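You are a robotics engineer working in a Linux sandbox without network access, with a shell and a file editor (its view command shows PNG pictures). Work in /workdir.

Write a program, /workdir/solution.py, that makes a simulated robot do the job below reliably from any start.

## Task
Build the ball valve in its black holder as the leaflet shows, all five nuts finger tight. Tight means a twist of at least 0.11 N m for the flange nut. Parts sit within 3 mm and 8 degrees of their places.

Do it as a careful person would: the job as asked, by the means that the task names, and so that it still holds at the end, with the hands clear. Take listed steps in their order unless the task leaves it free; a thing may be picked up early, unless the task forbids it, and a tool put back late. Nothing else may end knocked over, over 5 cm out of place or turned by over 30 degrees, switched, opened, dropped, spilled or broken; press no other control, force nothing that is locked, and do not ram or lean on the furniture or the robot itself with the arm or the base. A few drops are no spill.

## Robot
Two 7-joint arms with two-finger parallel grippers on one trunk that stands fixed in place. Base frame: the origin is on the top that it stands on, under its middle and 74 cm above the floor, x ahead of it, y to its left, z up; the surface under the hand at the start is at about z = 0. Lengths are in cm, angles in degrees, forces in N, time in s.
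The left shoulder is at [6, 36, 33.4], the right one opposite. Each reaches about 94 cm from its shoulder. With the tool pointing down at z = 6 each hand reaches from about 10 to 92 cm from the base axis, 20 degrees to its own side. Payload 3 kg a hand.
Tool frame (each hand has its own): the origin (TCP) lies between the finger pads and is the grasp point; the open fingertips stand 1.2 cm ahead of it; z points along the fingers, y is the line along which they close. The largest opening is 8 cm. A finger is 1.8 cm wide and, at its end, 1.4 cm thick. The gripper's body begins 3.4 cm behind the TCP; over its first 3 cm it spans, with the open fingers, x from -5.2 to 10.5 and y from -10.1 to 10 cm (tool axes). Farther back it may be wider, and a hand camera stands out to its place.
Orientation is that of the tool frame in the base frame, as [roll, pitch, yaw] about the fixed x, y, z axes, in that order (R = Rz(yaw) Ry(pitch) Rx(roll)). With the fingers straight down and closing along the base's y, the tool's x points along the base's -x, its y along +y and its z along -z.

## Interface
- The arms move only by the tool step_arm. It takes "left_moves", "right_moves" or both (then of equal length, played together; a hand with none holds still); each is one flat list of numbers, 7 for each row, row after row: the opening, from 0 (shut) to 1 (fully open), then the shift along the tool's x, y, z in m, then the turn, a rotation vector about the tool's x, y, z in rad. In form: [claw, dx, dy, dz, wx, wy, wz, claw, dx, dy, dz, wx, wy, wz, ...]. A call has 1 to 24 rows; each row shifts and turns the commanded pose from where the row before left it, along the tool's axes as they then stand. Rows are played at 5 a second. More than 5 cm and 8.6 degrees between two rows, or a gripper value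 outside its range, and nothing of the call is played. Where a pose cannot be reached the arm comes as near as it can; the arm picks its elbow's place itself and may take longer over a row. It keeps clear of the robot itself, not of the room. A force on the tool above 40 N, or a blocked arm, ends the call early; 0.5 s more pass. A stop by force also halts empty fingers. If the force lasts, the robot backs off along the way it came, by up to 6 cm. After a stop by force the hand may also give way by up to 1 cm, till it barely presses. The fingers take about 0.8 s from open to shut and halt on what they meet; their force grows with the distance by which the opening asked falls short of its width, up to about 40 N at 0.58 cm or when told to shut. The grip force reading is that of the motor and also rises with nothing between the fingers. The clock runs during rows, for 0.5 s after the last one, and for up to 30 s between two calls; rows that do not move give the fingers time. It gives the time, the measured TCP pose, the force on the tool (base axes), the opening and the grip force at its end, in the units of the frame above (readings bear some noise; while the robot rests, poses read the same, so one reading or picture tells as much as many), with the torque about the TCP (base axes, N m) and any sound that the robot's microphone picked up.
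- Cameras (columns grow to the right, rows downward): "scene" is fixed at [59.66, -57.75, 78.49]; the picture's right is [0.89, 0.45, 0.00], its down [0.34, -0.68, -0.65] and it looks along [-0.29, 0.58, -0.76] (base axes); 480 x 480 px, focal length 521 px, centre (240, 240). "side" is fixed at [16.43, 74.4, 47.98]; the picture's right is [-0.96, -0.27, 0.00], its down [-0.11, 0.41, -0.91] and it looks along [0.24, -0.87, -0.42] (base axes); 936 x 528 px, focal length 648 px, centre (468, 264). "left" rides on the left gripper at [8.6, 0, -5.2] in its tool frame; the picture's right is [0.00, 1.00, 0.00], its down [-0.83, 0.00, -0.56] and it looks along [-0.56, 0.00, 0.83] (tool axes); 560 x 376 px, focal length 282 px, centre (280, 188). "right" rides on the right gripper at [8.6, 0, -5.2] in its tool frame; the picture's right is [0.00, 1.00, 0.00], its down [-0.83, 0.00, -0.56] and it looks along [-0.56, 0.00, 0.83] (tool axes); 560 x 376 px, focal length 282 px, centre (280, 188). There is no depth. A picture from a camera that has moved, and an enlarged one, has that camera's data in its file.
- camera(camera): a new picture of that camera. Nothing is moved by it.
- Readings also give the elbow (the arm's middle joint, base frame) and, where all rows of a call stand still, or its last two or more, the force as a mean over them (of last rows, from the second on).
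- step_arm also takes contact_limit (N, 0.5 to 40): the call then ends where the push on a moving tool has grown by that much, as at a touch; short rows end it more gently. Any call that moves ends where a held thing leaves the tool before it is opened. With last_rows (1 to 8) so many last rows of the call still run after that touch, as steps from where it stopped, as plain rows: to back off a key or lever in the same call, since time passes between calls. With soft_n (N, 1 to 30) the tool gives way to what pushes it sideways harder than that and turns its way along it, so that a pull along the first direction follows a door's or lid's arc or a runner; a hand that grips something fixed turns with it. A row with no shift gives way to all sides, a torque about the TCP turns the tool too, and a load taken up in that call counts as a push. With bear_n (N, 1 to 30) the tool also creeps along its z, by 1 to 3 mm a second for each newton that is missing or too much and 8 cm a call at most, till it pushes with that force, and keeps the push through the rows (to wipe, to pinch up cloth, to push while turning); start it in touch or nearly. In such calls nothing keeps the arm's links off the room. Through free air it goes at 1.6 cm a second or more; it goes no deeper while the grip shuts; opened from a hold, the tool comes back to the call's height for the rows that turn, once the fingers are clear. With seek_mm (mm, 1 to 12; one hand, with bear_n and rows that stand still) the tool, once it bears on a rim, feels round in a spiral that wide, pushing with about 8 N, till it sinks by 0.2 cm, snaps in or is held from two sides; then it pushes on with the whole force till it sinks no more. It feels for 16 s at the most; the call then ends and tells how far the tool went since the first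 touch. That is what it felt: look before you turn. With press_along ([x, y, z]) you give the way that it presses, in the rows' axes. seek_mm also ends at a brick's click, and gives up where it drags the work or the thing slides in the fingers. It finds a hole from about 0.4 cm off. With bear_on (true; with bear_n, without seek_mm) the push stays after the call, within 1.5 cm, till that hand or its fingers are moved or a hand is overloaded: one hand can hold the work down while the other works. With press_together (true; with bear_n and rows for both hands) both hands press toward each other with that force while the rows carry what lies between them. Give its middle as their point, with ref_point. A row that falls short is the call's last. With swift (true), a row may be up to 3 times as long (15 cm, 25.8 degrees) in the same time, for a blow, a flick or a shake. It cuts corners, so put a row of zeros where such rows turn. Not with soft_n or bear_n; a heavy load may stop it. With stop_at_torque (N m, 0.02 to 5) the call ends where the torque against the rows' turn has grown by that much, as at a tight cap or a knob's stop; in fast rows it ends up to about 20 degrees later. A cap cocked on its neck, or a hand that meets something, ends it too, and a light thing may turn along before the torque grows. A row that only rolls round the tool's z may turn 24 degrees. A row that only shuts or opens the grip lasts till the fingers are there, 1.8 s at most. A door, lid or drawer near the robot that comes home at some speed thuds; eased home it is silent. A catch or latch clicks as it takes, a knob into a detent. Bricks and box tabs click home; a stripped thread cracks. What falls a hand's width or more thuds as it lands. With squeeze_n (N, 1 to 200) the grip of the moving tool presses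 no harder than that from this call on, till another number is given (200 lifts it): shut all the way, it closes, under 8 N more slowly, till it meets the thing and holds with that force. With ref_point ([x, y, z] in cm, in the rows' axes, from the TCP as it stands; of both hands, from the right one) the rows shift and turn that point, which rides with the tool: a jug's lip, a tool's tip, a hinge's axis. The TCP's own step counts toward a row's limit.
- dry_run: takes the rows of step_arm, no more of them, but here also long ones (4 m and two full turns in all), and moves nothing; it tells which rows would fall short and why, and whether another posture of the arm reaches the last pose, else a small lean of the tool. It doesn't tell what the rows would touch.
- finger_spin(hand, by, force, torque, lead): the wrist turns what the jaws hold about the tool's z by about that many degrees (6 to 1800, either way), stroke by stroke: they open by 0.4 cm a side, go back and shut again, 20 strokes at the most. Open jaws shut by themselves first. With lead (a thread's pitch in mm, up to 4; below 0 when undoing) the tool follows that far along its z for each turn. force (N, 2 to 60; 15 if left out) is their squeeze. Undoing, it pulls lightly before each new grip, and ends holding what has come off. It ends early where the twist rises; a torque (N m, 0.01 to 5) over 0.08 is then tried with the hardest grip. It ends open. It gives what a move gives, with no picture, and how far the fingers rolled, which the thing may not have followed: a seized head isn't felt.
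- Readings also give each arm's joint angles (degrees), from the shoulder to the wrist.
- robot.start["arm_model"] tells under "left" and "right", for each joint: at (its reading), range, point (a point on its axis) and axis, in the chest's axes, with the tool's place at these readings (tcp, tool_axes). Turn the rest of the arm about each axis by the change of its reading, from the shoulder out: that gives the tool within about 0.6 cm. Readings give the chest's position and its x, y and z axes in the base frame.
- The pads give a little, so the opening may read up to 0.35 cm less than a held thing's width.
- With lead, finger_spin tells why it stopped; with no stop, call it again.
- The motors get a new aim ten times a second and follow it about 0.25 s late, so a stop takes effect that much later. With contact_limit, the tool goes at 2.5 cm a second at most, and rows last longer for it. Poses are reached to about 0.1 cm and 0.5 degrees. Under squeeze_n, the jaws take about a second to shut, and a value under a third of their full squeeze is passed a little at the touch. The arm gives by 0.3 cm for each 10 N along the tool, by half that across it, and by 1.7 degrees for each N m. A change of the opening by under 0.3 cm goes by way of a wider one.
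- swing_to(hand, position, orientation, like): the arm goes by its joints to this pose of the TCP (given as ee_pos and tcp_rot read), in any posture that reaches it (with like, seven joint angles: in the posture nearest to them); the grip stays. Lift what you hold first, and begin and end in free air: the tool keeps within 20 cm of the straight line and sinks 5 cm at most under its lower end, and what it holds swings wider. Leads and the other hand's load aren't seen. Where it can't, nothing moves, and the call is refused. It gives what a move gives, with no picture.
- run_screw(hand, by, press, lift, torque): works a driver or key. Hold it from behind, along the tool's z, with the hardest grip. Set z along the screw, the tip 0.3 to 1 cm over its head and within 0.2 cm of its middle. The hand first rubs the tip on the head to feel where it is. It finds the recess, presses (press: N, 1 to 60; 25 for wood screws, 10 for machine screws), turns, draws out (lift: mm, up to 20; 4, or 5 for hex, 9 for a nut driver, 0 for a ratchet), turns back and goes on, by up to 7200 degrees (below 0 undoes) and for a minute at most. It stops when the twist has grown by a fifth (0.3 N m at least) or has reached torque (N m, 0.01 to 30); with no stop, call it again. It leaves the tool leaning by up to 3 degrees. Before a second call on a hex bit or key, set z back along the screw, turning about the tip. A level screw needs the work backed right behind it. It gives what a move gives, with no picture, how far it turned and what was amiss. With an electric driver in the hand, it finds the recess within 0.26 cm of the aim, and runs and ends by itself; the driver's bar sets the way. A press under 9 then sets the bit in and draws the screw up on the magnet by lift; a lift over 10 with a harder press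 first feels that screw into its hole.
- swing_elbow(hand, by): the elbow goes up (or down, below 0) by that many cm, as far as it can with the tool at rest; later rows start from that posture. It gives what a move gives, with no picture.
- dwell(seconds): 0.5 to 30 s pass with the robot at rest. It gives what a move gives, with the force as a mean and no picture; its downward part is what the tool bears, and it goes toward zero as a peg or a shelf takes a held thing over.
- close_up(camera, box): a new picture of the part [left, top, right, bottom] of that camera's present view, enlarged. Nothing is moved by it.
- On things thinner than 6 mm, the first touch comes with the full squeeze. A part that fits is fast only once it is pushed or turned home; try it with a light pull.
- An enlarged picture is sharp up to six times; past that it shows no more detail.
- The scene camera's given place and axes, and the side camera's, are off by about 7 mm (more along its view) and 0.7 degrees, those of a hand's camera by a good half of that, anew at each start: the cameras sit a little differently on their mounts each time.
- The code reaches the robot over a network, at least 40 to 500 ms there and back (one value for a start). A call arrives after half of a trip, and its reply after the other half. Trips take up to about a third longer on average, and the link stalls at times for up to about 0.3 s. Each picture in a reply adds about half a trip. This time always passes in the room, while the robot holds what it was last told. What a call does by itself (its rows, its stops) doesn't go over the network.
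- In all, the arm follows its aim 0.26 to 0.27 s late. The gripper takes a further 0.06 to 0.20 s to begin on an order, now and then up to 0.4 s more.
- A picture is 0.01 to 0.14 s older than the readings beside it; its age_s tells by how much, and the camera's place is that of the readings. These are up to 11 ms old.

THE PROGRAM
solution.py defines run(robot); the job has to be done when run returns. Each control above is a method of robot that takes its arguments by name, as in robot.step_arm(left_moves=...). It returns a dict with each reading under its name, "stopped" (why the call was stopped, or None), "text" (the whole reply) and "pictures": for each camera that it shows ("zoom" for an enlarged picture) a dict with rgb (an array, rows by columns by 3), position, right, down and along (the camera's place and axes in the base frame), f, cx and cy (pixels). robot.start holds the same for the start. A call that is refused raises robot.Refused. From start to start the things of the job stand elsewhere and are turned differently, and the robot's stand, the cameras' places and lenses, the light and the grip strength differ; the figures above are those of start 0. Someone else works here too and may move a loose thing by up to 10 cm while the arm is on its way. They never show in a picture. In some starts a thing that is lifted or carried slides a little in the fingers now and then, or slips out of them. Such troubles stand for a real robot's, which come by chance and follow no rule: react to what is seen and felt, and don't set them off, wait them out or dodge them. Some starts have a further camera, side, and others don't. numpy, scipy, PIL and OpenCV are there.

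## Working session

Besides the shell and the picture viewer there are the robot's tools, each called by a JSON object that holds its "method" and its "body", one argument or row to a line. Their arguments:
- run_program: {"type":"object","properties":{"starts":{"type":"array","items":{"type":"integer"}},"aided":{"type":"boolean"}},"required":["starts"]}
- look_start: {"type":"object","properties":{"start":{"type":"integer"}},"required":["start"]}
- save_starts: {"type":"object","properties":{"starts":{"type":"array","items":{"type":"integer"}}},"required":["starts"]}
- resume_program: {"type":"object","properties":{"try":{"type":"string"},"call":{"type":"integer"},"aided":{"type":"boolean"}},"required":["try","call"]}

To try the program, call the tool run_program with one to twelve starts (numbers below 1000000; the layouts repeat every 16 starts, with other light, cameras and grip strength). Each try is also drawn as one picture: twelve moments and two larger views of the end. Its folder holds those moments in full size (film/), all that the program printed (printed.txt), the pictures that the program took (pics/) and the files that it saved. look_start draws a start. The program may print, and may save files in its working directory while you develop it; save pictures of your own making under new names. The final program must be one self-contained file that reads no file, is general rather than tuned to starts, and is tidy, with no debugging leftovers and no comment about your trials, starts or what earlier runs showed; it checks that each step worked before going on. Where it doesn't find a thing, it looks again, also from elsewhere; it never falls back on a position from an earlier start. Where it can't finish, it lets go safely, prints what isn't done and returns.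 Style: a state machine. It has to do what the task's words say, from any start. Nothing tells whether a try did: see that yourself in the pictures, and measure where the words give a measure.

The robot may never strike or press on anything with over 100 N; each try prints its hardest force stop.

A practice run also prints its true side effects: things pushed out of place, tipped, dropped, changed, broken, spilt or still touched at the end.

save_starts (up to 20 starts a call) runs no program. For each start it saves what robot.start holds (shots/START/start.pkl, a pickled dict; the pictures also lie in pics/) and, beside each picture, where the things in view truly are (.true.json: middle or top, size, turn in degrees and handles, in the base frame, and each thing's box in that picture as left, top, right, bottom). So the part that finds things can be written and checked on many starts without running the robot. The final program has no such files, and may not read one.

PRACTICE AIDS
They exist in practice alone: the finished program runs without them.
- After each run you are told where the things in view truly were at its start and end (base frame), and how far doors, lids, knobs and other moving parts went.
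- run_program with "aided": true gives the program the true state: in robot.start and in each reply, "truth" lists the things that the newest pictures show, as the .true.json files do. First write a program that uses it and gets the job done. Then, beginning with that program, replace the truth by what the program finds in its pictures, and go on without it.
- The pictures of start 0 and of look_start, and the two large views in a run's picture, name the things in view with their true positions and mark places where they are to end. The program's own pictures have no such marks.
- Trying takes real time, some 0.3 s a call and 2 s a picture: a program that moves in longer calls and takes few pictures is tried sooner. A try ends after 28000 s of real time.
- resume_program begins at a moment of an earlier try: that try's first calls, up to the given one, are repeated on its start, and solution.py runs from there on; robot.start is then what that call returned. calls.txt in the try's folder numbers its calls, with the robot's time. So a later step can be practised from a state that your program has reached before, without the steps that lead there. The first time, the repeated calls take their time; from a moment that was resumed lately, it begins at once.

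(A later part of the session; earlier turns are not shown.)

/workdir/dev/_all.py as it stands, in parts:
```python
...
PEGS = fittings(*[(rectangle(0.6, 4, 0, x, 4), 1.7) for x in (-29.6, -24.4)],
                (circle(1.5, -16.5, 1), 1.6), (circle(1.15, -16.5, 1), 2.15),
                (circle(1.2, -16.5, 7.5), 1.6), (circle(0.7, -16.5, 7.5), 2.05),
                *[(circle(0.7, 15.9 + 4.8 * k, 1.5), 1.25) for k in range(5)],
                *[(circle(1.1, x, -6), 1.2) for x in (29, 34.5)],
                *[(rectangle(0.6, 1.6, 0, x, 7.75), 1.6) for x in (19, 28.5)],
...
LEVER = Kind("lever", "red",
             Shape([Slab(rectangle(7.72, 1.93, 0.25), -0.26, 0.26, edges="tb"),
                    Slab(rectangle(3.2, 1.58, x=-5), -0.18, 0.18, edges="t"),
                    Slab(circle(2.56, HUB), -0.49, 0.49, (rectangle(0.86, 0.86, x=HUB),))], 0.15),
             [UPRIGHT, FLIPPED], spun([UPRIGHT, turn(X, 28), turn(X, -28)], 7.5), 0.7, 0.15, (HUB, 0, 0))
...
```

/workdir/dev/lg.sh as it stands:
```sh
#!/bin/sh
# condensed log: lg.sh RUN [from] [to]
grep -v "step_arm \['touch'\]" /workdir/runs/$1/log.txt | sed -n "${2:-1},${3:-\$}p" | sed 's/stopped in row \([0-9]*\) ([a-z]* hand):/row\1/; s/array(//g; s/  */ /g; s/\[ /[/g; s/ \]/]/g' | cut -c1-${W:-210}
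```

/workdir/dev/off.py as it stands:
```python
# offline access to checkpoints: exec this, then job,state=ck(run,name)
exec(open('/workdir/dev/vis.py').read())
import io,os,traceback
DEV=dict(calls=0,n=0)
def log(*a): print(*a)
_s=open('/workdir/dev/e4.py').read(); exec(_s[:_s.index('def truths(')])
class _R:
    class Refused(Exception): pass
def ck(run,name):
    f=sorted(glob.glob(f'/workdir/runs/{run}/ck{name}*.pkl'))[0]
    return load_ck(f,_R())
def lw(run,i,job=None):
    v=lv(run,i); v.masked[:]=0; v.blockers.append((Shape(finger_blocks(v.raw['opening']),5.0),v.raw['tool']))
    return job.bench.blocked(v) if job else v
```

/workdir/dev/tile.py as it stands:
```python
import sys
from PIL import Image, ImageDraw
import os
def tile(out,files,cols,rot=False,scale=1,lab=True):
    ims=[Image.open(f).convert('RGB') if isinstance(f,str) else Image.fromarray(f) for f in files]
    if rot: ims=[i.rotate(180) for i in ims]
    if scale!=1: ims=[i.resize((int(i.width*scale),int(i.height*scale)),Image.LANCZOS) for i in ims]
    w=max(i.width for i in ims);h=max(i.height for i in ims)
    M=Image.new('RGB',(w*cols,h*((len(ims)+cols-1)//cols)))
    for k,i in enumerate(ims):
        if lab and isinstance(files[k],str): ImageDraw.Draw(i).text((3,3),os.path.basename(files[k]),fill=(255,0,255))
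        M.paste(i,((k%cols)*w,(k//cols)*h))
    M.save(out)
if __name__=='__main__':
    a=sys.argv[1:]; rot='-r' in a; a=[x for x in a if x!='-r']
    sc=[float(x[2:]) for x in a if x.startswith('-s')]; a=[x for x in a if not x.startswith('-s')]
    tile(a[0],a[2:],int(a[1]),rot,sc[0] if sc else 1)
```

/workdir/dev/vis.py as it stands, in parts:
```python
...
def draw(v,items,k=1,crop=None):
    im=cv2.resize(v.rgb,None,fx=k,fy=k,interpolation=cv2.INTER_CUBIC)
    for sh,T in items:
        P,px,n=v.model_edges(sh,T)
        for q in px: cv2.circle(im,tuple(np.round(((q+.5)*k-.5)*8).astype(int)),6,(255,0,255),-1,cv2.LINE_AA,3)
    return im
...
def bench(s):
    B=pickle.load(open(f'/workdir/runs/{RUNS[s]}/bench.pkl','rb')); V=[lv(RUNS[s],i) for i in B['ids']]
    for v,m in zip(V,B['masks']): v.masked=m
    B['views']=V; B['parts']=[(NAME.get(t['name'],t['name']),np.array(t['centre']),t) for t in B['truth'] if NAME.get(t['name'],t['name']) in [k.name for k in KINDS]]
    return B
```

{"method": "run_program", "body": {
  "starts": [32,35,36,39,40,41,44,46],
  "aided": true
}}

```text
start 32: the program ran to its end; ended at 2092 s after 965 calls; force stops 0; side effects: none; picture: runs/023_start32/film.png
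truly, at the start (base frame, cm): valve seat middle [29.5, 17.5, 2.7], turned -90.0 degrees; valve seat middle [29.5, 24.0, 2.7], turned -90.0 degrees; valve ball middle [22.2, 5.1, 5.8], turned 38.0 degrees; thrust washer middle [37.0, 17.5, 1.8], turned -90.0 degrees; bonnet gasket middle [41.9, 25.3, 1.5], turned -91.0 degrees; valve bonnet middle [9.1, -20.8, 1.6], turned -77.0 degrees; packing ring middle [45.0, 2.1, 0.4], turned -151.0 degrees; gland bush middle [16.8, -23.5, 0.6], turned -166.0 degrees; valve lever middle [36.1, -20.2, 1.6], turned -101.0 degrees; steel washer middle [43.5, 17.5, 1.7], turned -90.0 degrees; flange nut middle [18.3, -0.9, 0.6], turned -80.0 degrees; flange nut middle [35.0, -9.3, 0.6], turned 123.0 degrees; flange nut middle [62.0, -22.3, 0.6], turned -164.0 degrees; flange nut middle [44.1, -5.6, 0.6], turned -36.0 degrees; flange nut middle [39.2, -35.1, 1.4], turned -19.0 degrees; leaflet middle [62.1, 5.6, 13.3], turned -96.0 degrees
truly, at the end (base frame, cm): valve seat middle [36.0, 2.9, 4.0], turned -90.0 degrees; valve seat middle [36.0, -1.0, 4.0], turned -91.0 degrees; valve ball middle [36.0, 0.9, 7.4], turned 88.0 degrees; thrust washer middle [36.0, 0.9, 6.1], turned -88.0 degrees; bonnet gasket middle [36.0, 1.0, 6.4], turned -90.0 degrees; valve bonnet middle [36.0, 1.0, 8.1], turned -90.0 degrees; packing ring middle [36.0, 0.9, 8.8], turned -135.0 degrees; gland bush middle [36.0, 0.9, 9.9], turned -143.0 degrees; valve lever middle [36.2, -4.0, 11.0], turned -88.0 degrees; steel washer middle [36.0, 0.9, 11.7], turned -113.0 degrees; flange nut middle [37.9, 4.5, 8.0], turned -131.0 degrees; flange nut middle [37.9, -2.5, 8.0], turned 168.0 degrees; flange nut middle [34.1, -2.5, 8.0], turned -74.0 degrees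; flange nut middle [34.1, 4.5, 8.0], turned 47.0 degrees; flange nut middle [36.0, 0.9, 12.4], turned -37.0 degrees
lever: it slipped out
The valve is built.
left: 0 sim 2092 cpu 145

start 35: the program ran to its end; ended at 1558 s after 889 calls; force stops 0; side effects: none; picture: runs/023_start35/film.png
truly, at the start (base frame, cm): valve seat middle [24.5, 22.5, 2.7], turned -90.0 degrees; valve seat middle [24.5, 29.0, 2.7], turned -90.0 degrees; valve ball middle [17.5, 13.0, 5.8], turned -48.0 degrees; thrust washer middle [32.0, 22.5, 1.8], turned -90.0 degrees; bonnet gasket middle [33.5, 33.8, 1.7], turned -90.0 degrees; valve bonnet middle [20.7, -34.1, 2.2], turned -71.0 degrees; packing ring middle [30.3, -21.5, 1.2], turned -95.0 degrees; gland bush middle [35.2, -8.9, 1.4], turned 21.0 degrees; valve lever middle [36.1, -18.9, 1.7], turned -79.0 degrees; steel washer middle [38.8, 24.2, 0.9], turned -92.0 degrees; flange nut middle [8.0, 8.5, 0.6], turned -54.0 degrees; flange nut middle [45.7, -36.6, 0.6], turned -68.0 degrees; flange nut middle [17.7, -24.9, 0.8], turned -96.0 degrees; flange nut middle [50.3, -20.3, 0.6], turned -21.0 degrees; flange nut middle [29.0, -40.6, 0.6], turned -18.0 degrees; leaflet middle [58.1, 4.7, 13.3], turned -89.0 degrees
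truly, at the end (base frame, cm): valve seat middle [31.0, 7.9, 4.0], turned -90.0 degrees; valve seat middle [31.1, 4.1, 4.0], turned -90.0 degrees; valve ball middle [31.0, 5.9, 7.4], turned -90.0 degrees; thrust washer middle [31.0, 5.9, 6.0], turned -78.0 degrees; bonnet gasket middle [31.1, 5.9, 6.4], turned 90.0 degrees; valve bonnet middle [31.1, 5.9, 8.1], turned -90.0 degrees; packing ring middle [31.1, 5.9, 8.8], turned -52.0 degrees; gland bush middle [31.0, 5.9, 9.9], turned 7.0 degrees; valve lever middle [52.4, -27.0, 0.5], turned -58.0 degrees; steel washer middle [38.8, 24.2, 0.9], turned -92.0 degrees; flange nut middle [29.1, 2.5, 8.0], turned -70.0 degrees; flange nut middle [32.9, 9.5, 8.0], turned -11.0 degrees; flange nut middle [17.7, -24.9, 0.8], turned -96.0 degrees; flange nut middle [29.1, 9.5, 8.0], turned 169.0 degrees; flange nut middle [32.9, 2.5, 8.0], turned -11.0 degrees; leaflet middle [58.1, 4.7, 13.3], turned -89.0 degrees
ball: the grip missed
nut: it cannot be reached
nut: the grip missed
lever: it cannot be reached
lever: it cannot be reached
lever: the fingers met something
lever: the fingers met something
lever: it cannot be reached
lever: it cannot be reached
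left: 3 sim 1558 cpu 159

start 36: the program ran to its end; ended at 1794 s after 992 calls; force stops 0; side effects: none; picture: runs/023_start36/film.png
truly, at the start (base frame, cm): valve seat middle [29.5, 22.5, 2.7], turned -90.0 degrees; valve seat middle [29.5, 29.0, 2.7], turned -90.0 degrees; valve ball middle [41.1, 41.5, 6.6], turned 108.0 degrees; thrust washer middle [37.0, 22.5, 1.8], turned -90.0 degrees; bonnet gasket middle [40.1, 33.0, 1.8], turned -95.0 degrees; valve bonnet middle [42.9, -30.8, 2.4], turned 116.0 degrees; packing ring middle [48.9, 4.8, 0.4], turned 179.0 degrees; gland bush middle [22.0, -36.7, 0.6], turned 74.0 degrees; valve lever middle [40.3, -17.0, 1.3], turned -87.0 degrees; steel washer middle [43.5, 22.5, 1.7], turned -90.0 degrees; flange nut middle [23.4, 2.6, 0.6], turned 48.0 degrees; flange nut middle [21.6, -5.5, 0.6], turned 35.0 degrees; flange nut middle [28.8, -20.5, 1.4], turned 44.0 degrees; flange nut middle [46.0, -9.3, 1.4], turned -167.0 degrees; flange nut middle [11.7, -17.9, 0.6], turned -72.0 degrees; leaflet middle [63.5, 12.3, 13.3], turned -87.0 degrees
truly, at the end (base frame, cm): valve seat middle [36.0, 8.0, 4.0], turned -90.0 degrees; valve seat middle [36.1, 4.1, 4.0], turned -90.0 degrees; valve ball middle [36.0, 5.9, 7.4], turned 88.0 degrees; thrust washer middle [36.1, 6.0, 6.1], turned -101.0 degrees; bonnet gasket middle [36.1, 6.0, 6.4], turned -90.0 degrees; valve bonnet middle [36.0, 6.0, 8.1], turned 90.0 degrees; packing ring middle [36.0, 5.9, 8.8], turned -166.0 degrees; gland bush middle [36.0, 5.9, 9.9], turned 45.0 degrees; valve lever middle [36.2, 0.9, 11.0], turned -88.0 degrees; steel washer middle [36.0, 5.8, 11.7], turned -129.0 degrees; flange nut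 middle [34.1, 2.5, 8.0], turned -13.0 degrees; flange nut middle [37.9, 9.5, 8.0], turned 48.0 degrees; flange nut middle [37.9, 2.5, 8.0], turned 47.0 degrees; flange nut middle [36.0, 5.8, 12.4], turned 143.0 degrees; flange nut middle [34.1, 9.5, 8.0], turned -72.0 degrees
seat: it has moved
ball: the grip missed
gasket: it slipped out
The valve is built.
left: 0 sim 1794 cpu 142

start 39: the program ran to its end; ended at 1505 s after 812 calls; force stops 1, the hardest at 40 N; side effects: none; picture: runs/023_start39/film.png
truly, at the start (base frame, cm): valve seat middle [24.5, 22.5, 2.7], turned -90.0 degrees; valve seat middle [24.5, 29.0, 2.7], turned -90.0 degrees; valve ball middle [10.6, 22.7, 5.8], turned 83.0 degrees; thrust washer middle [32.0, 22.5, 1.8], turned -90.0 degrees; bonnet gasket middle [37.6, 35.7, 1.5], turned -88.0 degrees; valve bonnet middle [10.7, 9.8, 1.6], turned 27.0 degrees; packing ring middle [46.0, -26.5, 0.4], turned 80.0 degrees; gland bush middle [41.3, -36.1, 0.6], turned 121.0 degrees; valve lever middle [40.0, -18.4, 1.9], turned -89.0 degrees; steel washer middle [31.9, 26.7, 0.9], turned -95.0 degrees; flange nut middle [21.2, -19.8, 1.4], turned -167.0 degrees; flange nut middle [42.3, 1.6, 0.6], turned 3.0 degrees; flange nut middle [21.7, 7.5, 0.6], turned -117.0 degrees; flange nut middle [50.1, -25.2, 0.6], turned 134.0 degrees; flange nut middle [21.7, 1.5, 0.6], turned 100.0 degrees; leaflet middle [57.6, 3.2, 13.3], turned -95.0 degrees
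truly, at the end (base frame, cm): valve seat middle [31.0, 7.9, 4.0], turned -91.0 degrees; valve seat middle [31.0, 4.1, 4.0], turned -91.0 degrees; valve ball middle [31.0, 6.0, 7.4], turned 91.0 degrees; thrust washer middle [31.0, 6.0, 6.0], turned -77.0 degrees; bonnet gasket middle [31.0, 6.0, 6.4], turned -91.0 degrees; valve bonnet middle [31.0, 5.9, 8.1], turned -90.0 degrees; packing ring middle [31.0, 5.9, 8.8], turned 120.0 degrees; gland bush middle [31.0, 6.0, 9.9], turned -135.0 degrees; valve lever middle [40.0, -18.4, 1.9], turned -89.0 degrees; steel washer middle [31.9, 26.7, 0.9], turned -95.0 degrees; flange nut middle [32.9, 9.5, 8.0], turned 136.0 degrees; flange nut middle [42.3, 1.6, 0.6], turned 3.0 degrees; flange nut middle [29.1, 9.5, 8.0], turned -13.0 degrees; flange nut middle [29.1, 2.5, 8.0], turned 167.0 degrees; flange nut middle [32.9, 2.5, 8.0], turned -132.0 degrees
gland bush: it has moved
lever: it cannot be reached
lever: it cannot be reached
lever: it cannot be reached
lever: it cannot be reached
lever: it cannot be reached
lever: it cannot be reached
lever: it cannot be reached
left: 3 sim 1505 cpu 141

start 40: the program ran to its end; ended at 1955 s after 923 calls; force stops 0; side effects: none; picture: runs/023_start40/film.png
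truly, at the start (base frame, cm): valve seat middle [29.5, 17.5, 2.7], turned -90.0 degrees; valve seat middle [29.5, 24.0, 2.7], turned -90.0 degrees; valve ball middle [15.3, 13.8, 5.8], turned -77.0 degrees; thrust washer middle [37.0, 17.5, 1.8], turned -90.0 degrees; bonnet gasket middle [40.1, 27.4, 1.8], turned -53.0 degrees; valve bonnet middle [7.6, -17.6, 1.6], turned -115.0 degrees; packing ring middle [53.7, -15.8, 0.4], turned -102.0 degrees; gland bush middle [40.5, -21.6, 1.4], turned 151.0 degrees; valve lever middle [34.2, -26.0, 1.3], turned -103.0 degrees; steel washer middle [42.0, 18.5, 0.9], turned -117.0 degrees; flange nut middle [44.3, 11.4, 0.6], turned 142.0 degrees; flange nut middle [32.7, -37.4, 1.4], turned -126.0 degrees; flange nut middle [16.6, -1.5, 0.6], turned -107.0 degrees; flange nut middle [28.7, -25.4, 1.4], turned -132.0 degrees; flange nut middle [34.3, -15.9, 1.4], turned 102.0 degrees; leaflet middle [60.2, 12.3, 13.3], turned -96.0 degrees
truly, at the end (base frame, cm): valve seat middle [36.0, 2.9, 4.0], turned -90.0 degrees; valve seat middle [36.0, -0.9, 4.0], turned 89.0 degrees; valve ball middle [36.0, 1.0, 7.4], turned -93.0 degrees; thrust washer middle [36.1, 1.0, 6.1], turned -126.0 degrees; bonnet gasket middle [36.1, 1.0, 6.4], turned -91.0 degrees; valve bonnet middle [36.1, 1.0, 8.1], turned -91.0 degrees; packing ring middle [36.1, 1.0, 8.8], turned -61.0 degrees; gland bush middle [36.1, 1.0, 9.9], turned -170.0 degrees; valve lever middle [36.2, -4.0, 11.0], turned -88.0 degrees; steel washer middle [36.1, 1.0, 11.7], turned -147.0 degrees; flange nut middle [36.1, 0.9, 12.4], turned 82.0 degrees; flange nut middle [37.9, 4.5, 8.0], turned -71.0 degrees; flange nut middle [34.1, -2.5, 8.0], turned -74.0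 degrees; flange nut middle [37.9, -2.5, 8.0], turned -132.0 degrees; flange nut middle [34.1, 4.5, 8.0], turned -134.0 degrees
The valve is built.
left: 0 sim 1955 cpu 134

start 41: the program ran to its end; ended at 1641 s after 902 calls; force stops 0; side effects: none; picture: runs/023_start41/film.png
truly, at the start (base frame, cm): valve seat middle [29.5, 22.5, 2.7], turned -90.0 degrees; valve seat middle [29.5, 29.0, 2.7], turned -90.0 degrees; valve ball middle [38.9, 41.8, 6.6], turned -168.0 degrees; bonnet gasket middle [37.3, 32.2, 1.6], turned -85.0 degrees; valve bonnet middle [25.1, -4.9, 2.1], turned -94.0 degrees; packing ring middle [43.0, -40.9, 0.4], turned -114.0 degrees; gland bush middle [52.9, -18.7, 0.6], turned -26.0 degrees; valve lever middle [43.2, -22.1, 2.1], turned -93.0 degrees; steel washer middle [41.6, 22.8, 0.9], turned -92.0 degrees; flange nut middle [45.4, 6.1, 0.6], turned 90.0 degrees; flange nut middle [27.0, -40.2, 0.6], turned 67.0 degrees; flange nut middle [19.5, -17.0, 0.6], turned 15.0 degrees; flange nut middle [47.8, -2.5, 0.6], turned 116.0 degrees; flange nut middle [45.2, 2.3, 0.6], turned 155.0 degrees; leaflet middle [62.5, 6.8, 13.3], turned -88.0 degrees; ball valve housing middle [36.0, 6.0, 5.0], turned -90.0 degrees
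truly, at the end (base frame, cm): valve seat middle [36.0, 7.9, 4.0], turned -90.0 degrees; valve seat middle [36.1, 4.0, 4.0], turned -90.0 degrees; valve ball middle [36.1, 5.9, 7.4], turned 89.0 degrees; thrust washer middle [36.1, 5.8, 6.1], turned -75.0 degrees; bonnet gasket middle [36.0, 5.9, 6.4], turned 90.0 degrees; valve bonnet middle [36.0, 5.9, 8.1], turned -90.0 degrees; packing ring middle [36.1, 5.9, 8.8], turned -12.0 degrees; gland bush middle [36.1, 5.8, 9.9], turned 45.0 degrees; valve lever middle [36.3, 0.8, 11.0], turned -88.0 degrees; steel washer middle [36.1, 5.8, 11.7], turned -102.0 degrees; flange nut middle [37.9, 9.5, 8.0], turned 109.0 degrees; flange nut middle [37.9, 2.5, 8.0], turned -73.0 degrees; flange nut middle [36.1, 5.7, 12.4], turned 25.0 degrees; flange nut middle [34.1, 2.5, 8.0], turned -14.0 degrees; flange nut middle [34.1, 9.5, 8.0], turned 167.0 degrees
The valve is built.
left: 0 sim 1640 cpu 146

start 44: the program ran to its end; ended at 1877 s after 970 calls; force stops 0; side effects: none; picture: runs/023_start44/film.png
truly, at the start (base frame, cm): valve seat middle [29.5, 22.5, 2.7], turned -90.0 degrees; valve seat middle [29.5, 29.0, 2.7], turned -90.0 degrees; valve ball middle [39.7, 40.9, 6.6], turned -100.0 degrees; thrust washer middle [37.0, 22.5, 1.8], turned -90.0 degrees; bonnet gasket middle [40.6, 32.7, 1.8], turned -86.0 degrees; valve bonnet middle [23.5, -1.6, 1.6], turned 105.0 degrees; packing ring middle [46.5, -7.8, 1.2], turned 119.0 degrees; gland bush middle [30.2, -33.1, 1.1], turned -90.0 degrees; valve lever middle [37.3, -17.5, 1.7], turned -92.0 degrees; steel washer middle [41.2, 24.7, 0.9], turned -80.0 degrees; flange nut middle [26.1, 13.7, 0.6], turned 40.0 degrees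; flange nut middle [47.8, 6.0, 0.6], turned -74.0 degrees; flange nut middle [33.7, -26.3, 1.4], turned -83.0 degrees; flange nut middle [24.8, -25.3, 1.4], turned -47.0 degrees; flange nut middle [52.2, -19.9, 0.6], turned -175.0 degrees; leaflet middle [63.9, 4.2, 13.3], turned -91.0 degrees
truly, at the end (base frame, cm): valve seat middle [35.9, 7.9, 4.0], turned -90.0 degrees; valve seat middle [36.0, 4.1, 4.0], turned -90.0 degrees; valve ball middle [36.0, 5.9, 7.4], turned -92.0 degrees; thrust washer middle [36.0, 5.9, 6.1], turned -67.0 degrees; bonnet gasket middle [35.9, 5.9, 6.4], turned 90.0 degrees; valve bonnet middle [35.9, 5.9, 8.1], turned 90.0 degrees; packing ring middle [36.0, 5.9, 8.8], turned 151.0 degrees; gland bush middle [36.0, 5.9, 9.9], turned -99.0 degrees; valve lever middle [36.1, 0.9, 11.0], turned -88.0 degrees; steel washer middle [35.9, 5.9, 11.7], turned -123.0 degrees; flange nut middle [37.9, 2.5, 8.0], turned -13.0 degrees; flange nut middle [36.0, 5.8, 12.4], turned -97.0 degrees; flange nut middle [37.9, 9.5, 8.0], turned -12.0 degrees; flange nut middle [34.1, 2.5, 8.0], turned -75.0 degrees; flange nut middle [34.1, 9.5, 8.0], turned -133.0 degrees
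gasket: it slipped out
gland bush: it has moved
gland bush: it has moved
The valve is built.
left: 0 sim 1877 cpu 152

start 46: the program ran to its end; ended at 1791 s after 992 calls; force stops 1, the hardest at 40 N; side effects: none; picture: runs/023_start46/film.png
truly, at the start (base frame, cm): valve seat middle [29.5, 27.5, 2.7], turned -90.0 degrees; valve seat middle [29.5, 34.0, 2.7], turned -90.0 degrees; valve ball middle [35.7, 45.8, 6.6], turned 92.0 degrees; thrust washer middle [37.0, 27.5, 1.8], turned -90.0 degrees; bonnet gasket middle [37.9, 37.3, 1.6], turned -91.0 degrees; valve bonnet middle [20.6, 7.5, 1.6], turned 121.0 degrees; packing ring middle [27.1, -14.9, 1.2], turned 71.0 degrees; gland bush middle [33.5, -32.9, 0.6], turned -69.0 degrees; valve lever middle [33.4, -13.0, 1.3], turned -74.0 degrees; steel washer middle [41.5, 30.0, 0.9], turned -84.0 degrees; flange nut middle [46.6, 9.7, 0.6], turned -125.0 degrees; flange nut middle [56.6, -10.0, 0.6], turned 111.0 degrees; flange nut middle [47.6, -35.7, 0.6], turned -136.0 degrees; flange nut middle [35.8, -2.4, 1.4], turned 153.0 degrees; flange nut middle [48.7, -2.0, 0.8], turned -89.0 degrees; leaflet middle [62.6, 15.3, 13.3], turned -90.0 degrees
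truly, at the end (base frame, cm): valve seat middle [36.1, 12.9, 4.0], turned -90.0 degrees; valve seat middle [36.1, 9.1, 4.0], turned -90.0 degrees; valve ball middle [36.0, 10.9, 7.4], turned 88.0 degrees; thrust washer middle [36.0, 10.9, 6.1], turned -133.0 degrees; bonnet gasket middle [36.0, 10.9, 6.4], turned -90.0 degrees; valve bonnet middle [36.0, 10.9, 8.1], turned 90.0 degrees; packing ring middle [36.0, 10.9, 8.8], turned 128.0 degrees; gland bush middle [36.0, 10.8, 9.9], turned -101.0 degrees; valve lever middle [36.3, 5.8, 11.0], turned -87.0 degrees; steel washer middle [36.0, 10.8, 11.7], turned -117.0 degrees; flange nut middle [34.1, 7.5, 8.0], turned 107.0 degrees; flange nut middle [34.1, 14.5, 8.0], turned -70.0 degrees; flange nut middle [37.9, 14.5, 8.0], turned -70.0 degrees; flange nut middle [37.9, 7.5, 8.0], turned 169.0 degrees; flange nut middle [36.0, 10.7, 12.4], turned 83.0 degrees
The valve is built.
left: 0 sim 1791 cpu 155
```

```bash
cd /workdir; for s in 35 39; do W=190 sh dev/lg.sh 023_start$s | grep -v "head pan" | awk '/FIND lever/{p=1} p' | grep -v "RECOVER\|FIND\|PICK" | head -34; echo; done
```

```text
[828 1472s] examine lever True [203, 204] [27.26 5.44 1.71] yaw 10.5 tilt 29.4 {'lever': 1.13} | lever [24.9 5.1 1.7] y10 t23
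[828 1472s] approach 0 None
[828 1472s] approach 0 None
[828 1472s] approach 0 None
[828 1472s] approach 0 None
[828 1472s] PRINT lever: it cannot be reached
[832 1480s] examine lever True [205, 206] [27.25 5.47 1.41] yaw 10.9 tilt 30.8 {'lever': 1.08} | lever [24.9 5.1 1.7] y10 t23
[832 1480s] approach 0 None
[832 1480s] approach 0 None
[832 1480s] approach 0 None
[832 1480s] approach 0 None
[832 1480s] PRINT lever: it cannot be reached
[836 1487s] examine lever True [207, 208] [27.19 5.47 1.77] yaw 10.6 tilt 28.7 {'lever': 1.13} | lever [24.9 5.1 1.7] y10 t23
[836 1487s] approach 0 None
[836 1487s] approach 0 None
[836 1487s] approach 0 None
[839 1495s] approach 1 #0 left cost 4.3 lean 17 yaw -79 lift 0.66 w 1.93
[842 1498s] PRINT lever: the fingers met something
[847 1505s] examine lever True [210, 211] [27.25 5.47 1.7] yaw 10.5 tilt 24.7 {'lever': 1.14} | lever [24.9 5.1 1.7] y10 t23
[847 1505s] approach 0 None
[850 1512s] approach 1 #0 left cost 3.9 lean 13 yaw -79 lift 0.56 w 1.93
[853 1515s] PRINT lever: the fingers met something
[858 1522s] examine lever True [213, 214] [27.26 5.53 1.55] yaw 10.3 tilt 26.3 {'lever': 1.12} | lever [25. 5.1 1.7] y10 t23
[858 1522s] approach 0 None
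[858 1522s] approach 0 None
[858 1522s] approach 0 None
[858 1522s] approach 0 None
[858 1522s] PRINT lever: it cannot be reached
[862 1528s] examine lever True [215, 216] [27.32 5.53 1.48] yaw 10.2 tilt 26.4 {'lever': 1.13} | lever [25. 5.1 1.7] y10 t23
[862 1528s] approach 0 None
[862 1528s] approach 0 None
[862 1528s] approach 0 None
[862 1528s] approach 0 None
[862 1528s] PRINT lever: it cannot be reached

[784 1457s] examine lever True [195, 196] [26.72 9.04 1.76] yaw 1.4 tilt 31.5 {'lever': 1.2} | lever [24.4 9. 1.9] y1 t35
[784 1457s] approach 0 None
[784 1457s] approach 0 None
[784 1457s] approach 0 None
[784 1457s] approach 0 None
[784 1457s] PRINT lever: it cannot be reached
[788 1468s] examine lever True [197, 198] [26.7 9. 1.81] yaw 1.4 tilt 32.3 {'lever': 1.2} | lever [24.4 9. 1.9] y1 t35
[788 1468s] approach 0 None
[788 1468s] approach 0 None
[788 1468s] approach 0 None
[788 1468s] approach 0 None
[788 1468s] PRINT lever: it cannot be reached
[792 1476s] examine lever True [199, 200] [26.71 9.01 1.78] yaw 1.5 tilt 31.5 {'lever': 1.21} | lever [24.4 9. 1.9] y1 t35
[792 1476s] approach 0 None
[792 1476s] approach 0 None
[792 1476s] approach 0 None
[792 1476s] approach 0 None
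[792 1476s] PRINT lever: it cannot be reached
[796 1484s] examine lever True [201, 202] [26.69 9.02 1.78] yaw 1.4 tilt 31.6 {'lever': 1.21} | lever [24.4 9. 1.9] y1 t35
[796 1484s] approach 0 None
[796 1484s] approach 0 None
[796 1484s] approach 0 None
[796 1484s] approach 0 None
[796 1484s] PRINT lever: it cannot be reached
[800 1491s] examine lever True [203, 204] [26.7 9.03 1.76] yaw 1.4 tilt 31.6 {'lever': 1.2} | lever [24.4 9. 1.9] y1 t35
[800 1491s] approach 0 None
[800 1491s] approach 0 None
[800 1491s] approach 0 None
[800 1491s] approach 0 None
[800 1491s] PRINT lever: it cannot be reached
[804 1498s] examine lever True [205, 206] [26.7 9.04 1.8] yaw 1.5 tilt 31.5 {'lever': 1.2} | lever [24.4 9. 1.9] y1 t35
[804 1498s] approach 0 None
[804 1498s] approach 0 None
[804 1498s] approach 0 None
```

```bash
cd /workdir; export OMP_NUM_THREADS=1; cat > dev/t1.py <<'E'
exec(open('/workdir/dev/off.py').read())
ims=[]
for run,c,ids in (('023_start35','0828',(203,204)),('023_start39','0784',(195,196)),('023_start35','0842',(209,))):
    j,_=ck(run,c)
    for i in ids:
        v=lw(run,i,j); ims.append(draw(v,[(PEGS,j.bench.holder)]+([(LEVER.shape,j.spot.pose)] if 0 else []))) 
tile(ims,'v/a.png',3) 
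E
sed -n 1,60p dev/vis.py | grep -n "def draw\|def tile" -A8 | head -40
```

```text
10:def draw(v,items,k=1,crop=None):
11-    im=cv2.resize(v.rgb,None,fx=k,fy=k,interpolation=cv2.INTER_CUBIC)
12-    for sh,T in items:
13-        P,px,n=v.model_edges(sh,T)
14-        for q in px: cv2.circle(im,tuple(np.round(((q+.5)*k-.5)*8).astype(int)),6,(255,0,255),-1,cv2.LINE_AA,3)
15-    return im
16-from scipy.spatial import cKDTree
17-def dimfit(mk,d,T,views,spread,reaches=(.4,.3,.2,.12,.08,.06,.05,.04,.04),fixed=(),sd=.1):
18-    d=dict(d); names=[k for k in d if k not in fixed]; d0=dict(d)
```

```bash
cd /workdir; export OMP_NUM_THREADS=1; grep -n "def tile" -A10 dev/vis.py; cat > dev/t1.py <<'E'
exec(open('/workdir/dev/off.py').read())
ims=[]
for run,c,ids in (('023_start35','0828',(203,204)),('023_start35','0842',(209,)),('023_start39','0784',(195,196))):
    j,_=ck(run,c)
    for i in ids:
        v=lw(run,i,j); ims.append(draw(v,[(PEGS,j.bench.holder)])) 
ims.append(ims[0]*0)
cv2.imwrite('v/a.png',np.vstack([np.hstack(ims[:3]),np.hstack(ims[3:])])[...,::-1])
E
python3 dev/t1.py
```

```text
(no output)
```

View /workdir/v/a.png

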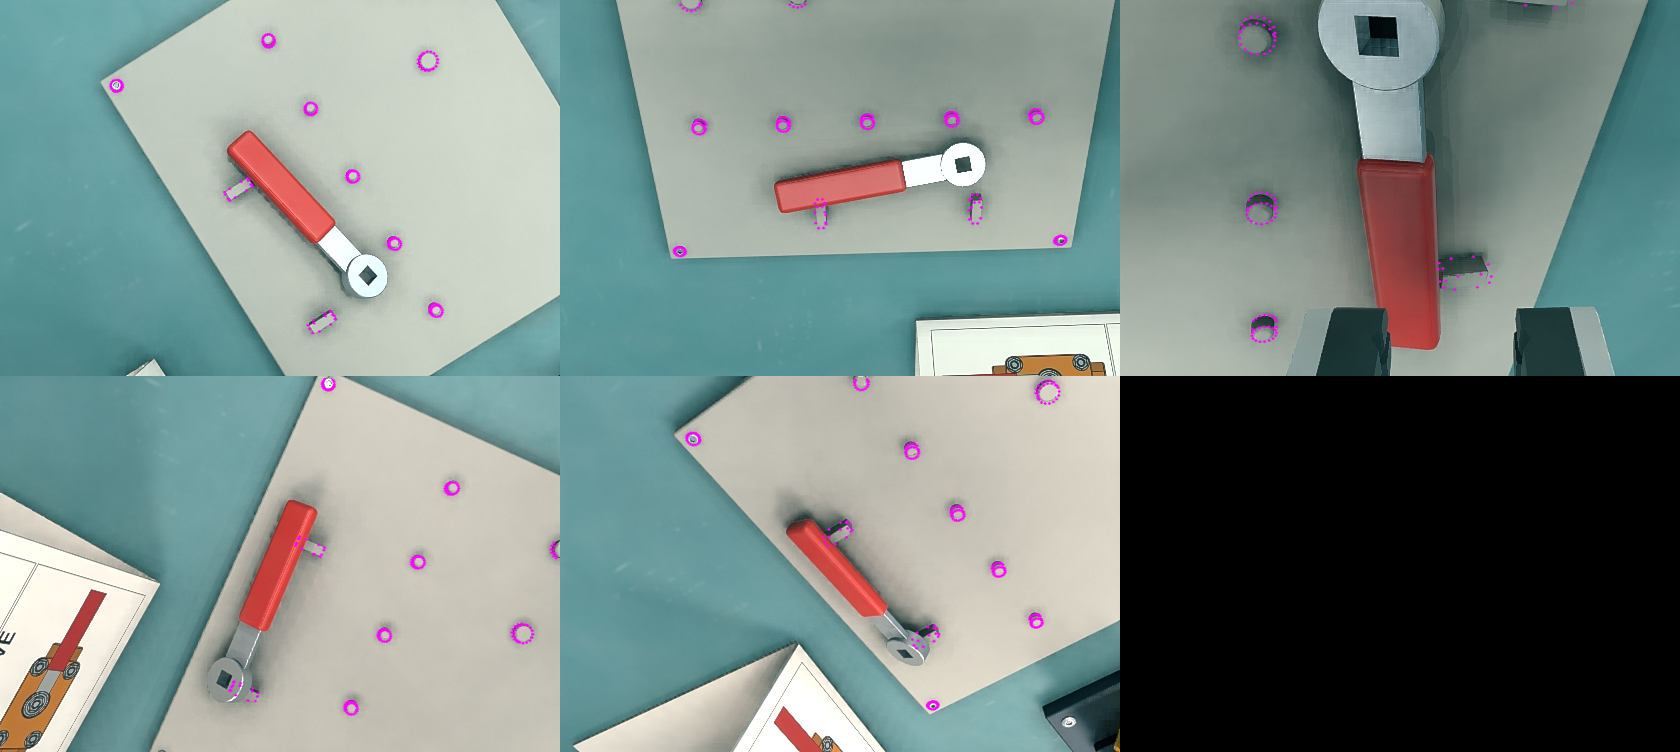

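```bash
cd /workdir; cat > dev/inc.sh <<'E'
#!/bin/sh
# inc.sh RUN [before]: incidents with context
W=${W:-175} sh /workdir/dev/lg.sh $1 | grep -v "head pan\|RECOVER" | grep -B${2:-4} "${P:-PRINT\|force on the tool\|MOVED\|thud}" | grep -v "PRINT left\|PRINT The valve"
E
for s in 32 36 44 46; do echo "== $s"; P='PRINT [a-z ]*: [a-z]\|40 N\|MOVED\|thud' sh dev/inc.sh 023_start$s 4; done
```

```text
== 32
[765 1653s] approach 6 #0 left cost 1.8 lean 8 yaw -100 lift 0.39 w 1.93
[770 1660s] gripped 1.96 refit [0.01 0. 0.04] err [0.03 -0.04 -0.] F [-0.4, -0.1, 0.4]
[772 1662s] ! step_arm ['row1 the held thing left the tool; the commanded pose is now the measured one']
[782 1684s] survey 145 stee0.82(-16,8) leve1.31(23,-1) nut0.81(36,3)
[782 1684s] PRINT lever: it slipped out
--
[792 1714s] approach 4 #0 left cost 3.7 lean 21 yaw -93 lift 0.52 w 1.93
[797 1721s] gripped 1.92 refit [-0.03 -0. 0.04] err [-0.02 -0.02 -0.02] F [-0.3, -0.1, -0.1]
[800 1724s] held v192 same [6.45 -0. 3.61] open 1.92 | [1.8 0. 1.8]
[800 1724s] CARRY lever cpu 127 real 1861 rss 285
[804 1730s] held v193 MOVED [-0.15 0.02 0.41] rot [-0. 0. 0.] [6.3 0.02 4.02] open 1.92 | [1.8 0.1 2.]
== 36
[77 143s] FIND seat cpu 46 real 246 rss 286
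[81 152s] examine seat True [30, 31] [-16.53 -6.52 2.66] yaw 180.0 tilt 0.0 {'seat': 1.21} | seat [-16.5 -6.6 2.7] y0 t0
[81 152s] PICK seat cpu 48 real 253 rss 286
[87 169s] approach 6 #0 right cost 1.4 lean 0 yaw -0 lift 0.00 w 0.62
[88 169s] PRINT seat: it has moved
--
[144 239s] FIND ball cpu 53 real 322 rss 286
[151 252s] examine ball True [47, 48] [-35.43 5.11 3.18] yaw -161.3 tilt 0.0 {'ball': 1.0} | ball [-35.5 5. 6.6] y-161 t0
[151 252s] PICK ball cpu 54 real 330 rss 286
[154 259s] approach 6 #0 left cost 0.8 lean 10 yaw 19 lift 0.00 w 0.81
[160 265s] PRINT ball: the grip missed
--
[227 358s] approach 6 #0 left cost 1.6 lean 0 yaw -95 lift 0.00 w 5.60
[232 364s] gripped 5.54 refit [-0. 0. -0.] err [-0.11 -0.13 -0.07] F [0.2, 0.0, 0.4]
[233 366s] ! step_arm ['row4 the held thing left the tool; the commanded pose is now the measured one']
[241 376s] survey 145 leve1.16(28,5) bonn1.01(37,7) pack1.14(1,13) glan0.97(43,-14) nut1.07(3,-13) nut0.96(15,10) nut1.12(24,-24) nut1.11(11,-15) nut1.31(26,-7) gask1.17(-27,4
[241 376s] PRINT gasket: it slipped out
== 44
[235 418s] held v70 same [3.06 -0. 0.69] open 5.56 | [3. -0. 0.6]
[235 418s] CARRY gasket cpu 80 real 462 rss 286
[237 421s] ! step_arm ['row8 the held thing left the tool; the commanded pose is now the measured one']
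[247 442s] survey 145 leve0.99(25,1) bonn1.13(9,-13) pack0.70(14,11) pack0.70(14,10) nut0.90(0,12) nut0.94(32,-2) nut1.09(-8,-10) nut1.02(26,16) nut0.98(31,-11) glan1.00(39,-6
[247 442s] PRINT gasket: it slipped out
--
[728 1439s] FIND gland bush cpu 123 real 1610 rss 290
[733 1445s] examine gland bush True [186, 187] [39.13 -5.87 1.16] yaw 141.2 tilt 44.0 {'gland ': 1.05} | gland [39.1 -5.8 1.1] y0 t44
[733 1445s] PICK gland bush cpu 125 real 1617 rss 290
[739 1463s] approach 3 #0 left cost 2.1 lean 14 yaw -90 lift 0.00 w 2.73
[740 1463s] PRINT gland bush: it has moved
--
[742 1466s] ! step_arm ['left hand out of reach, approached as far as the arm can: row 1 (row 1: the arm is stretched; short by 1.9 cm and 0.0 degrees)']
[746 1472s] examine gland bush True [189, 190] [39.12 -5.86 1.17] yaw 13.8 tilt 44.5 {'gland ': 1.11} | gland [39.1 -5.8 1.1] y0 t44
[746 1472s] PICK gland bush cpu 127 real 1638 rss 290
[749 1478s] approach 2 #0 left cost 1.8 lean 15 yaw -94 lift 0.00 w 2.73
[750 1478s] PRINT gland bush: it has moved
== 46
[698 1296s] stem [168, 169, 170, 171, 172] top [0.02 0.02 13.13] yaw 0.5 | ball [0. -0. 7.4] y-179 t0
[698 1296s] placed [168, 169, 170, 171, 172] [0.05 0.03 9.83] yaw -0.1 tilt 4.2 h 0.96 merit 0.99 | packin [0.1 -0. 9.9] y-122 t5
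[698 1296s] PICK packing ring cpu 107 real 1570 rss 283
[701 1301s] approach 6 #0 left cost 1.7 lean 4 yaw 30 lift 0.12 w 2.00
[706 1306s] ! step_arm ['row1 the force on the tool passed its limit at 40 N (the readings are from after the stop); the commanded pose is now the measured one']
--
[820 1462s] held v201 same [0.05 0. 1.22] open 2.06 | [0.1 0. 1.2]
[820 1462s] INSERT steel washer cpu 124 real 1741 rss 283
[821 1462s] stem [202] top [0.11 -0.04 13.15] yaw -0.0 | ball [0.1 0.1 7.4] y-179 t1
[824 1467s] NOT IN h 1.36 off [-0.01 0.01] F [0.1, 0.2, 0.1] T [0.0, 0.02, 0.02]
[826 1469s] held v203 MOVED [-0. -0.01 -0.08] rot [-0. -22.2 0.] [0.04 -0.01 1.14] open 2.06 | [0. -0. 1.1]
```

```bash
cd /workdir; for s in 35 39; do echo "== $s"; P='PRINT [bng][a-z ]*: [a-z]\|40 N\|MOVED\|thud' sh dev/inc.sh 023_start$s 4; done; for s in 32 35 36 39 40 41 44 46; do echo $s $(grep -c "NOT IN" runs/023_start$s/log.txt) $(grep -c "REFUSED" runs/023_start$s/log.txt) $(grep -c "fall short" runs/023_start$s/log.txt) $(grep -c "GO_ROUND" runs/023_start$s/log.txt) $(grep "cpu" runs/023_start$s/log.txt | tail -2 | head -1); done
```

```text
== 35
[144 238s] FIND ball cpu 60 real 345 rss 289
[151 248s] examine ball True [46, 47] [-7. -13.58 2.37] yaw 42.3 tilt 0.0 {'ball': 1.07} | ball [-7. -13.5 5.8] y41 t0
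[151 248s] PICK ball cpu 62 real 352 rss 289
[154 253s] approach 6 #0 right cost 0.2 lean 0 yaw 132 lift 0.00 w 0.81
[160 259s] PRINT ball: the grip missed
--
[232 358s] examine gasket True [66, 67] [-27.82 2.5 1.59] yaw -179.8 tilt 10.1 {'gasket': 1.12} | gasket [-27.8 2.5 1.7] y0 t10
[232 358s] PICK gasket cpu 72 real 428 rss 289
[235 367s] approach 3 #0 right cost 2.2 lean 9 yaw -89 lift 0.21 w 5.60
[241 373s] gripped 5.52 refit [-0. -0.01 0.01] err [0.02 -0.04 0.05] F [-2.3, -2.0, 3.5]
[244 376s] held v69 MOVED [-0.42 -0.03 1.98] rot [0. -27.1 -0.] [2.5 -0.03 3.05] open 5.48 | [2.6 -0.1 2.9]
--
[393 693s] approach 2 None
[393 693s] approach 0 None
[393 693s] approach 0 None
[393 693s] approach 0 None
[393 693s] PRINT nut: it cannot be reached
[393 693s] FIND nut cpu 94 real 783 rss 313
[397 703s] examine nut True [104, 105] [42.64 14.72 0.59] yaw -125.6 tilt 0.0 {'nut': 1.17} | nut [42.6 14.7 0.6] y21 t0
[397 703s] PICK nut cpu 96 real 792 rss 313
[402 715s] approach 6 #0 right cost 1.0 lean 0 yaw -36 lift 0.00 w 1.30
[408 721s] PRINT nut: the grip missed
--
[750 1372s] approach 4 #0 left cost 2.2 lean 5 yaw 45 lift 0.22 w 2.00
[755 1378s] gripped 1.88 refit [0. 0.01 0.] err [0.09 -0.07 -0.05] F [-0.8, 0.8, 3.6]
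[758 1380s] held v187 same [-0.23 0. 1.25] open 1.88 | [-0.2 -0. 1.]
[758 1380s] CARRY packing ring cpu 129 real 1601 rss 313
[762 1385s] held v188 MOVED [0.02 -0.01 -0.11] rot [0. 14.8 0.] [-0.21 -0.01 1.14] open 1.88 | [-0.2 -0. 1.1]
== 39
[705 1351s] NOT IN h 2.87 off [-0.01 0.16] F [0.1, -0.3, 0.0] T [-0.01, 0.04, 0.01]
[707 1353s] held v174 same [-0.05 0. 1.] open 1.92 | [0.1 -0. 0.8]
[708 1353s] stem [175] top [-0.1 0.05 13.15] yaw -4.7 | ball [-0. 0. 7.4] y175 t0
[711 1360s] NOT IN h 2.85 off [-0.03 0.05] F [-0.3, -0.4, 0.7] T [-0.02, -0.01, -0.04]
[712 1364s] ! step_arm ['the right tool went since the first touch: [-0.02, -0.17, -1.79]', 'row2 the force on the tool passed its limit at 40 N (the readings are from after t
--
[720 1372s] FIND gland bush cpu 107 real 1644 rss 299
[724 1378s] examine gland bush True [179, 180] [42.11 10.27 0.6] yaw 90.0 tilt 0.0 {'gland ': 1.07} | gland [42.1 10.3 0.6] y-148 t0
[724 1378s] PICK gland bush cpu 109 real 1650 rss 299
[727 1384s] approach 6 #0 right cost 1.2 lean 0 yaw 60 lift 0.00 w 2.73
[728 1384s] PRINT gland bush: it has moved
32 8 3 0 3 [950 2063s] FINISH cpu 143 real 2398 rss 285
35 4 7 0 3 [882 1558s] FIND lever cpu 159 real 1791 rss 313
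36 1 0 0 3 [980 1768s] FINISH cpu 140 real 2169 rss 286
39 7 4 0 3 [808 1505s] RECOVER lever cpu 141 real 1793 rss 302
40 2 4 0 3 [907 1927s] FINISH cpu 132 real 2251 rss 284
41 2 13 0 3 [877 1615s] FINISH cpu 144 real 2069 rss 286
44 4 0 0 3 [958 1851s] FINISH cpu 150 real 2170 rss 290
46 8 0 0 3 [980 1765s] FINISH cpu 152 real 2207 rss 299
```

```bash
cd /workdir; f(){ W=${3:-200} sh dev/lg.sh 023_start$1 | grep -v "head pan\|RECOVER" | awk -v a=$2 -v b=$4 '{n=substr($1,2)+0} n>=a && n<=b'; echo; }; f 36 88 150 112 | grep examine;  f 36 160 150 185 | grep "examine\|survey"; f 35 160 150 185 | grep "examine";  f 35 388 150 425 | grep "examine"; f 39 728 150 760 | grep examine; f 46 684 210 730; f 39 700 260 720
```

```text
[93 175s] examine seat True [33, 34] [-16.53 -6.49 2.67] yaw 179.5 tilt 0.0 {'seat': 1.09} | seat [-16.5 -6.6 2.7] y0 t0
[165 271s] examine ball True [50, 51] [-35.44 5.11 3.18] yaw -161.1 tilt 0.0 {'ball': 1.11} | ball [-35.5 5. 6.6] y-161 t0
[165 265s] examine ball True [49, 50] [-7.02 -13.55 2.4] yaw -137.5 tilt 0.4 {'ball': 1.17} | ball [-7. -13.5 5.8] y41 t0
[389 685s] examine nut True [102, 103] [-2.5 -23.02 0.62] yaw -111.8 tilt 0.0 {'nut': 1.15} | nut [-2.5 -23. 0.6] y35 t0
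[397 703s] examine nut True [104, 105] [42.64 14.72 0.59] yaw -125.6 tilt 0.0 {'nut': 1.17} | nut [42.6 14.7 0.6] y21 t0
[413 728s] examine nut False [107, 108] [42.64 14.72 0.59] yaw 90.0 tilt 0.0 {'nut': 0.03} | 
[423 747s] examine nut True [112, 113] [26.3 19.3 0.61] yaw -140.0 tilt 0.0 {'nut': 1.05} | nut [26.3 19.3 0.6] y68 t0
[733 1390s] examine gland bush False [182, 183] [42.11 10.27 0.6] yaw 90.0 tilt 0.0 {'gland ': 0.07} | 
[743 1404s] examine gland bush True [187, 188] [39.05 15.86 0.59] yaw 100.0 tilt 0.0 {'gland ': 1.02} | gland [39.1 15.8 0.6] y-138 t0
[686 1282s] in h 1.11 off [-0.03 -0.04] F [0.2, 0.9, 0.7] T [0.03, -0.02, -0.01]
[687 1284s] CHECK packing ring cpu 106 real 1560 rss 283
[691 1286s] stem [168, 169] top [0.03 -0.07 13.15] yaw 0.3 | ball [0. -0. 7.4] y-179 t0
[691 1286s] placed [168, 169] [0.04 0.09 9.96] yaw -0.1 tilt 5.2 h 1.09 merit 1.02 | packin [0.1 -0. 9.9] y-122 t5
[694 1290s] stem [168, 169, 170] top [0.02 0.03 13.14] yaw 0.0 | ball [0. -0. 7.4] y-179 t0
[694 1290s] placed [168, 169, 170] [0.05 0.04 9.87] yaw -0.1 tilt 4.3 h 1.00 merit 0.99 | packin [0.1 -0. 9.9] y-122 t5
[696 1294s] stem [168, 169, 170, 171] top [0.02 0.02 13.13] yaw 0.7 | ball [0. -0. 7.4] y-179 t0
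[696 1294s] placed [168, 169, 170, 171] [0.05 0.04 9.82] yaw -0.1 tilt 3.8 h 0.95 merit 0.98 | packin [0.1 -0. 9.9] y-122 t5
[698 1296s] stem [168, 169, 170, 171, 172] top [0.02 0.02 13.13] yaw 0.5 | ball [0. -0. 7.4] y-179 t0
[698 1296s] placed [168, 169, 170, 171, 172] [0.05 0.03 9.83] yaw -0.1 tilt 4.2 h 0.96 merit 0.99 | packin [0.1 -0. 9.9] y-122 t5
[698 1296s] PICK packing ring cpu 107 real 1570 rss 283
[701 1301s] approach 6 #0 left cost 1.7 lean 4 yaw 30 lift 0.12 w 2.00
[706 1306s] ! step_arm ['row1 the force on the tool passed its limit at 40 N (the readings are from after the stop); the commanded pose is now the measured one']
[706 1306s] gripped 1.89 refit [0. -0. 0.02] err [-0.1 -0.13 -0.07] F [0.2, 0.9, -0.8]
[709 1308s] held v174 same [0.09 0. 1.17] open 1.89 | [0.2 0. 1.2]
[709 1308s] CARRY packing ring cpu 108 real 1582 rss 283
[713 1314s] held v175 same [0.09 0. 1.17] open 1.89 | [0.1 -0. 1.2]
[713 1314s] INSERT packing ring cpu 109 real 1586 rss 283
[714 1314s] stem [176] top [0.14 0.09 13.15] yaw -1.4 | ball [0.1 0.1 7.4] y178 t1
[718 1324s] in h 0.85 off [-0.01 -0.04] F [-2.9, 1.4, 10.4] T [0.12, 0.15, -0.02]
[719 1326s] CHECK packing ring cpu 109 real 1601 rss 283
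[723 1328s] stem [177, 178] top [0.11 0.03 13.15] yaw 0.1 | ball [0.1 0.1 7.4] y178 t1
[723 1328s] placed [177, 178] [0.12 -0.01 8.88] yaw 0.0 tilt 0.2 h 0.01 merit 0.77 | packin [0.1 0.1 8.8] y-140 t0
[726 1333s] stem [177, 178, 179] top [0.11 0.04 13.15] yaw 0.7 | ball [0.1 0.1 7.4] y178 t1
[726 1333s] placed [177, 178, 179] [0.03 0.05 8.84] yaw -0.0 tilt 0.5 h -0.03 merit 0.79 | packin [0.1 0.1 8.8] y-140 t0
[726 1333s] TICK_OFF packing ring cpu 109 real 1608 rss 283
[726 1333s] FIND gland bush cpu 109 real 1608 rss 283

[701 1343s] held v172 same [-0.05 0. 1.] open 1.92 | [0. 0. 0.9]
[701 1343s] INSERT packing ring cpu 105 real 1602 rss 299
[702 1343s] stem [173] top [-0.07 0.05 13.15] yaw -4.5 | ball [-0. 0. 7.4] y175 t0
[705 1351s] NOT IN h 2.87 off [-0.01 0.16] F [0.1, -0.3, 0.0] T [-0.01, 0.04, 0.01]
[707 1353s] held v174 same [-0.05 0. 1.] open 1.92 | [0.1 -0. 0.8]
[708 1353s] stem [175] top [-0.1 0.05 13.15] yaw -4.7 | ball [-0. 0. 7.4] y175 t0
[711 1360s] NOT IN h 2.85 off [-0.03 0.05] F [-0.3, -0.4, 0.7] T [-0.02, -0.01, -0.04]
[712 1364s] ! step_arm ['the right tool went since the first touch: [-0.02, -0.17, -1.79]', 'row2 the force on the tool passed its limit at 40 N (the readings are from after the stop); the commanded pose is now the measured one']
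[712 1364s] in h 1.02 off [-0.06 -0.14] F [-0.3, 0.4, 0.1] T [0.01, -0.02, -0.01]
[713 1366s] CHECK packing ring cpu 106 real 1636 rss 299
[717 1368s] stem [176, 177] top [-0.02 0.05 13.15] yaw -5.4 | ball [-0. 0. 7.4] y175 t0
[717 1368s] placed [176, 177] [-0.04 0. 8.86] yaw -0.0 tilt 0.2 h -0.01 merit 0.80 | packin [0.1 0. 8.8] y-149 t0
[720 1372s] stem [176, 177, 178] top [0.03 0.02 13.13] yaw -5.1 | ball [-0. 0. 7.4] y175 t0
[720 1372s] placed [176, 177, 178] [0.06 0.06 8.88] yaw -0.0 tilt 0.1 h 0.01 merit 0.71 | packin [0.1 0. 8.8] y-149 t0
[720 1372s] TICK_OFF packing ring cpu 107 real 1644 rss 299
[720 1372s] FIND gland bush cpu 107 real 1644 rss 299
```

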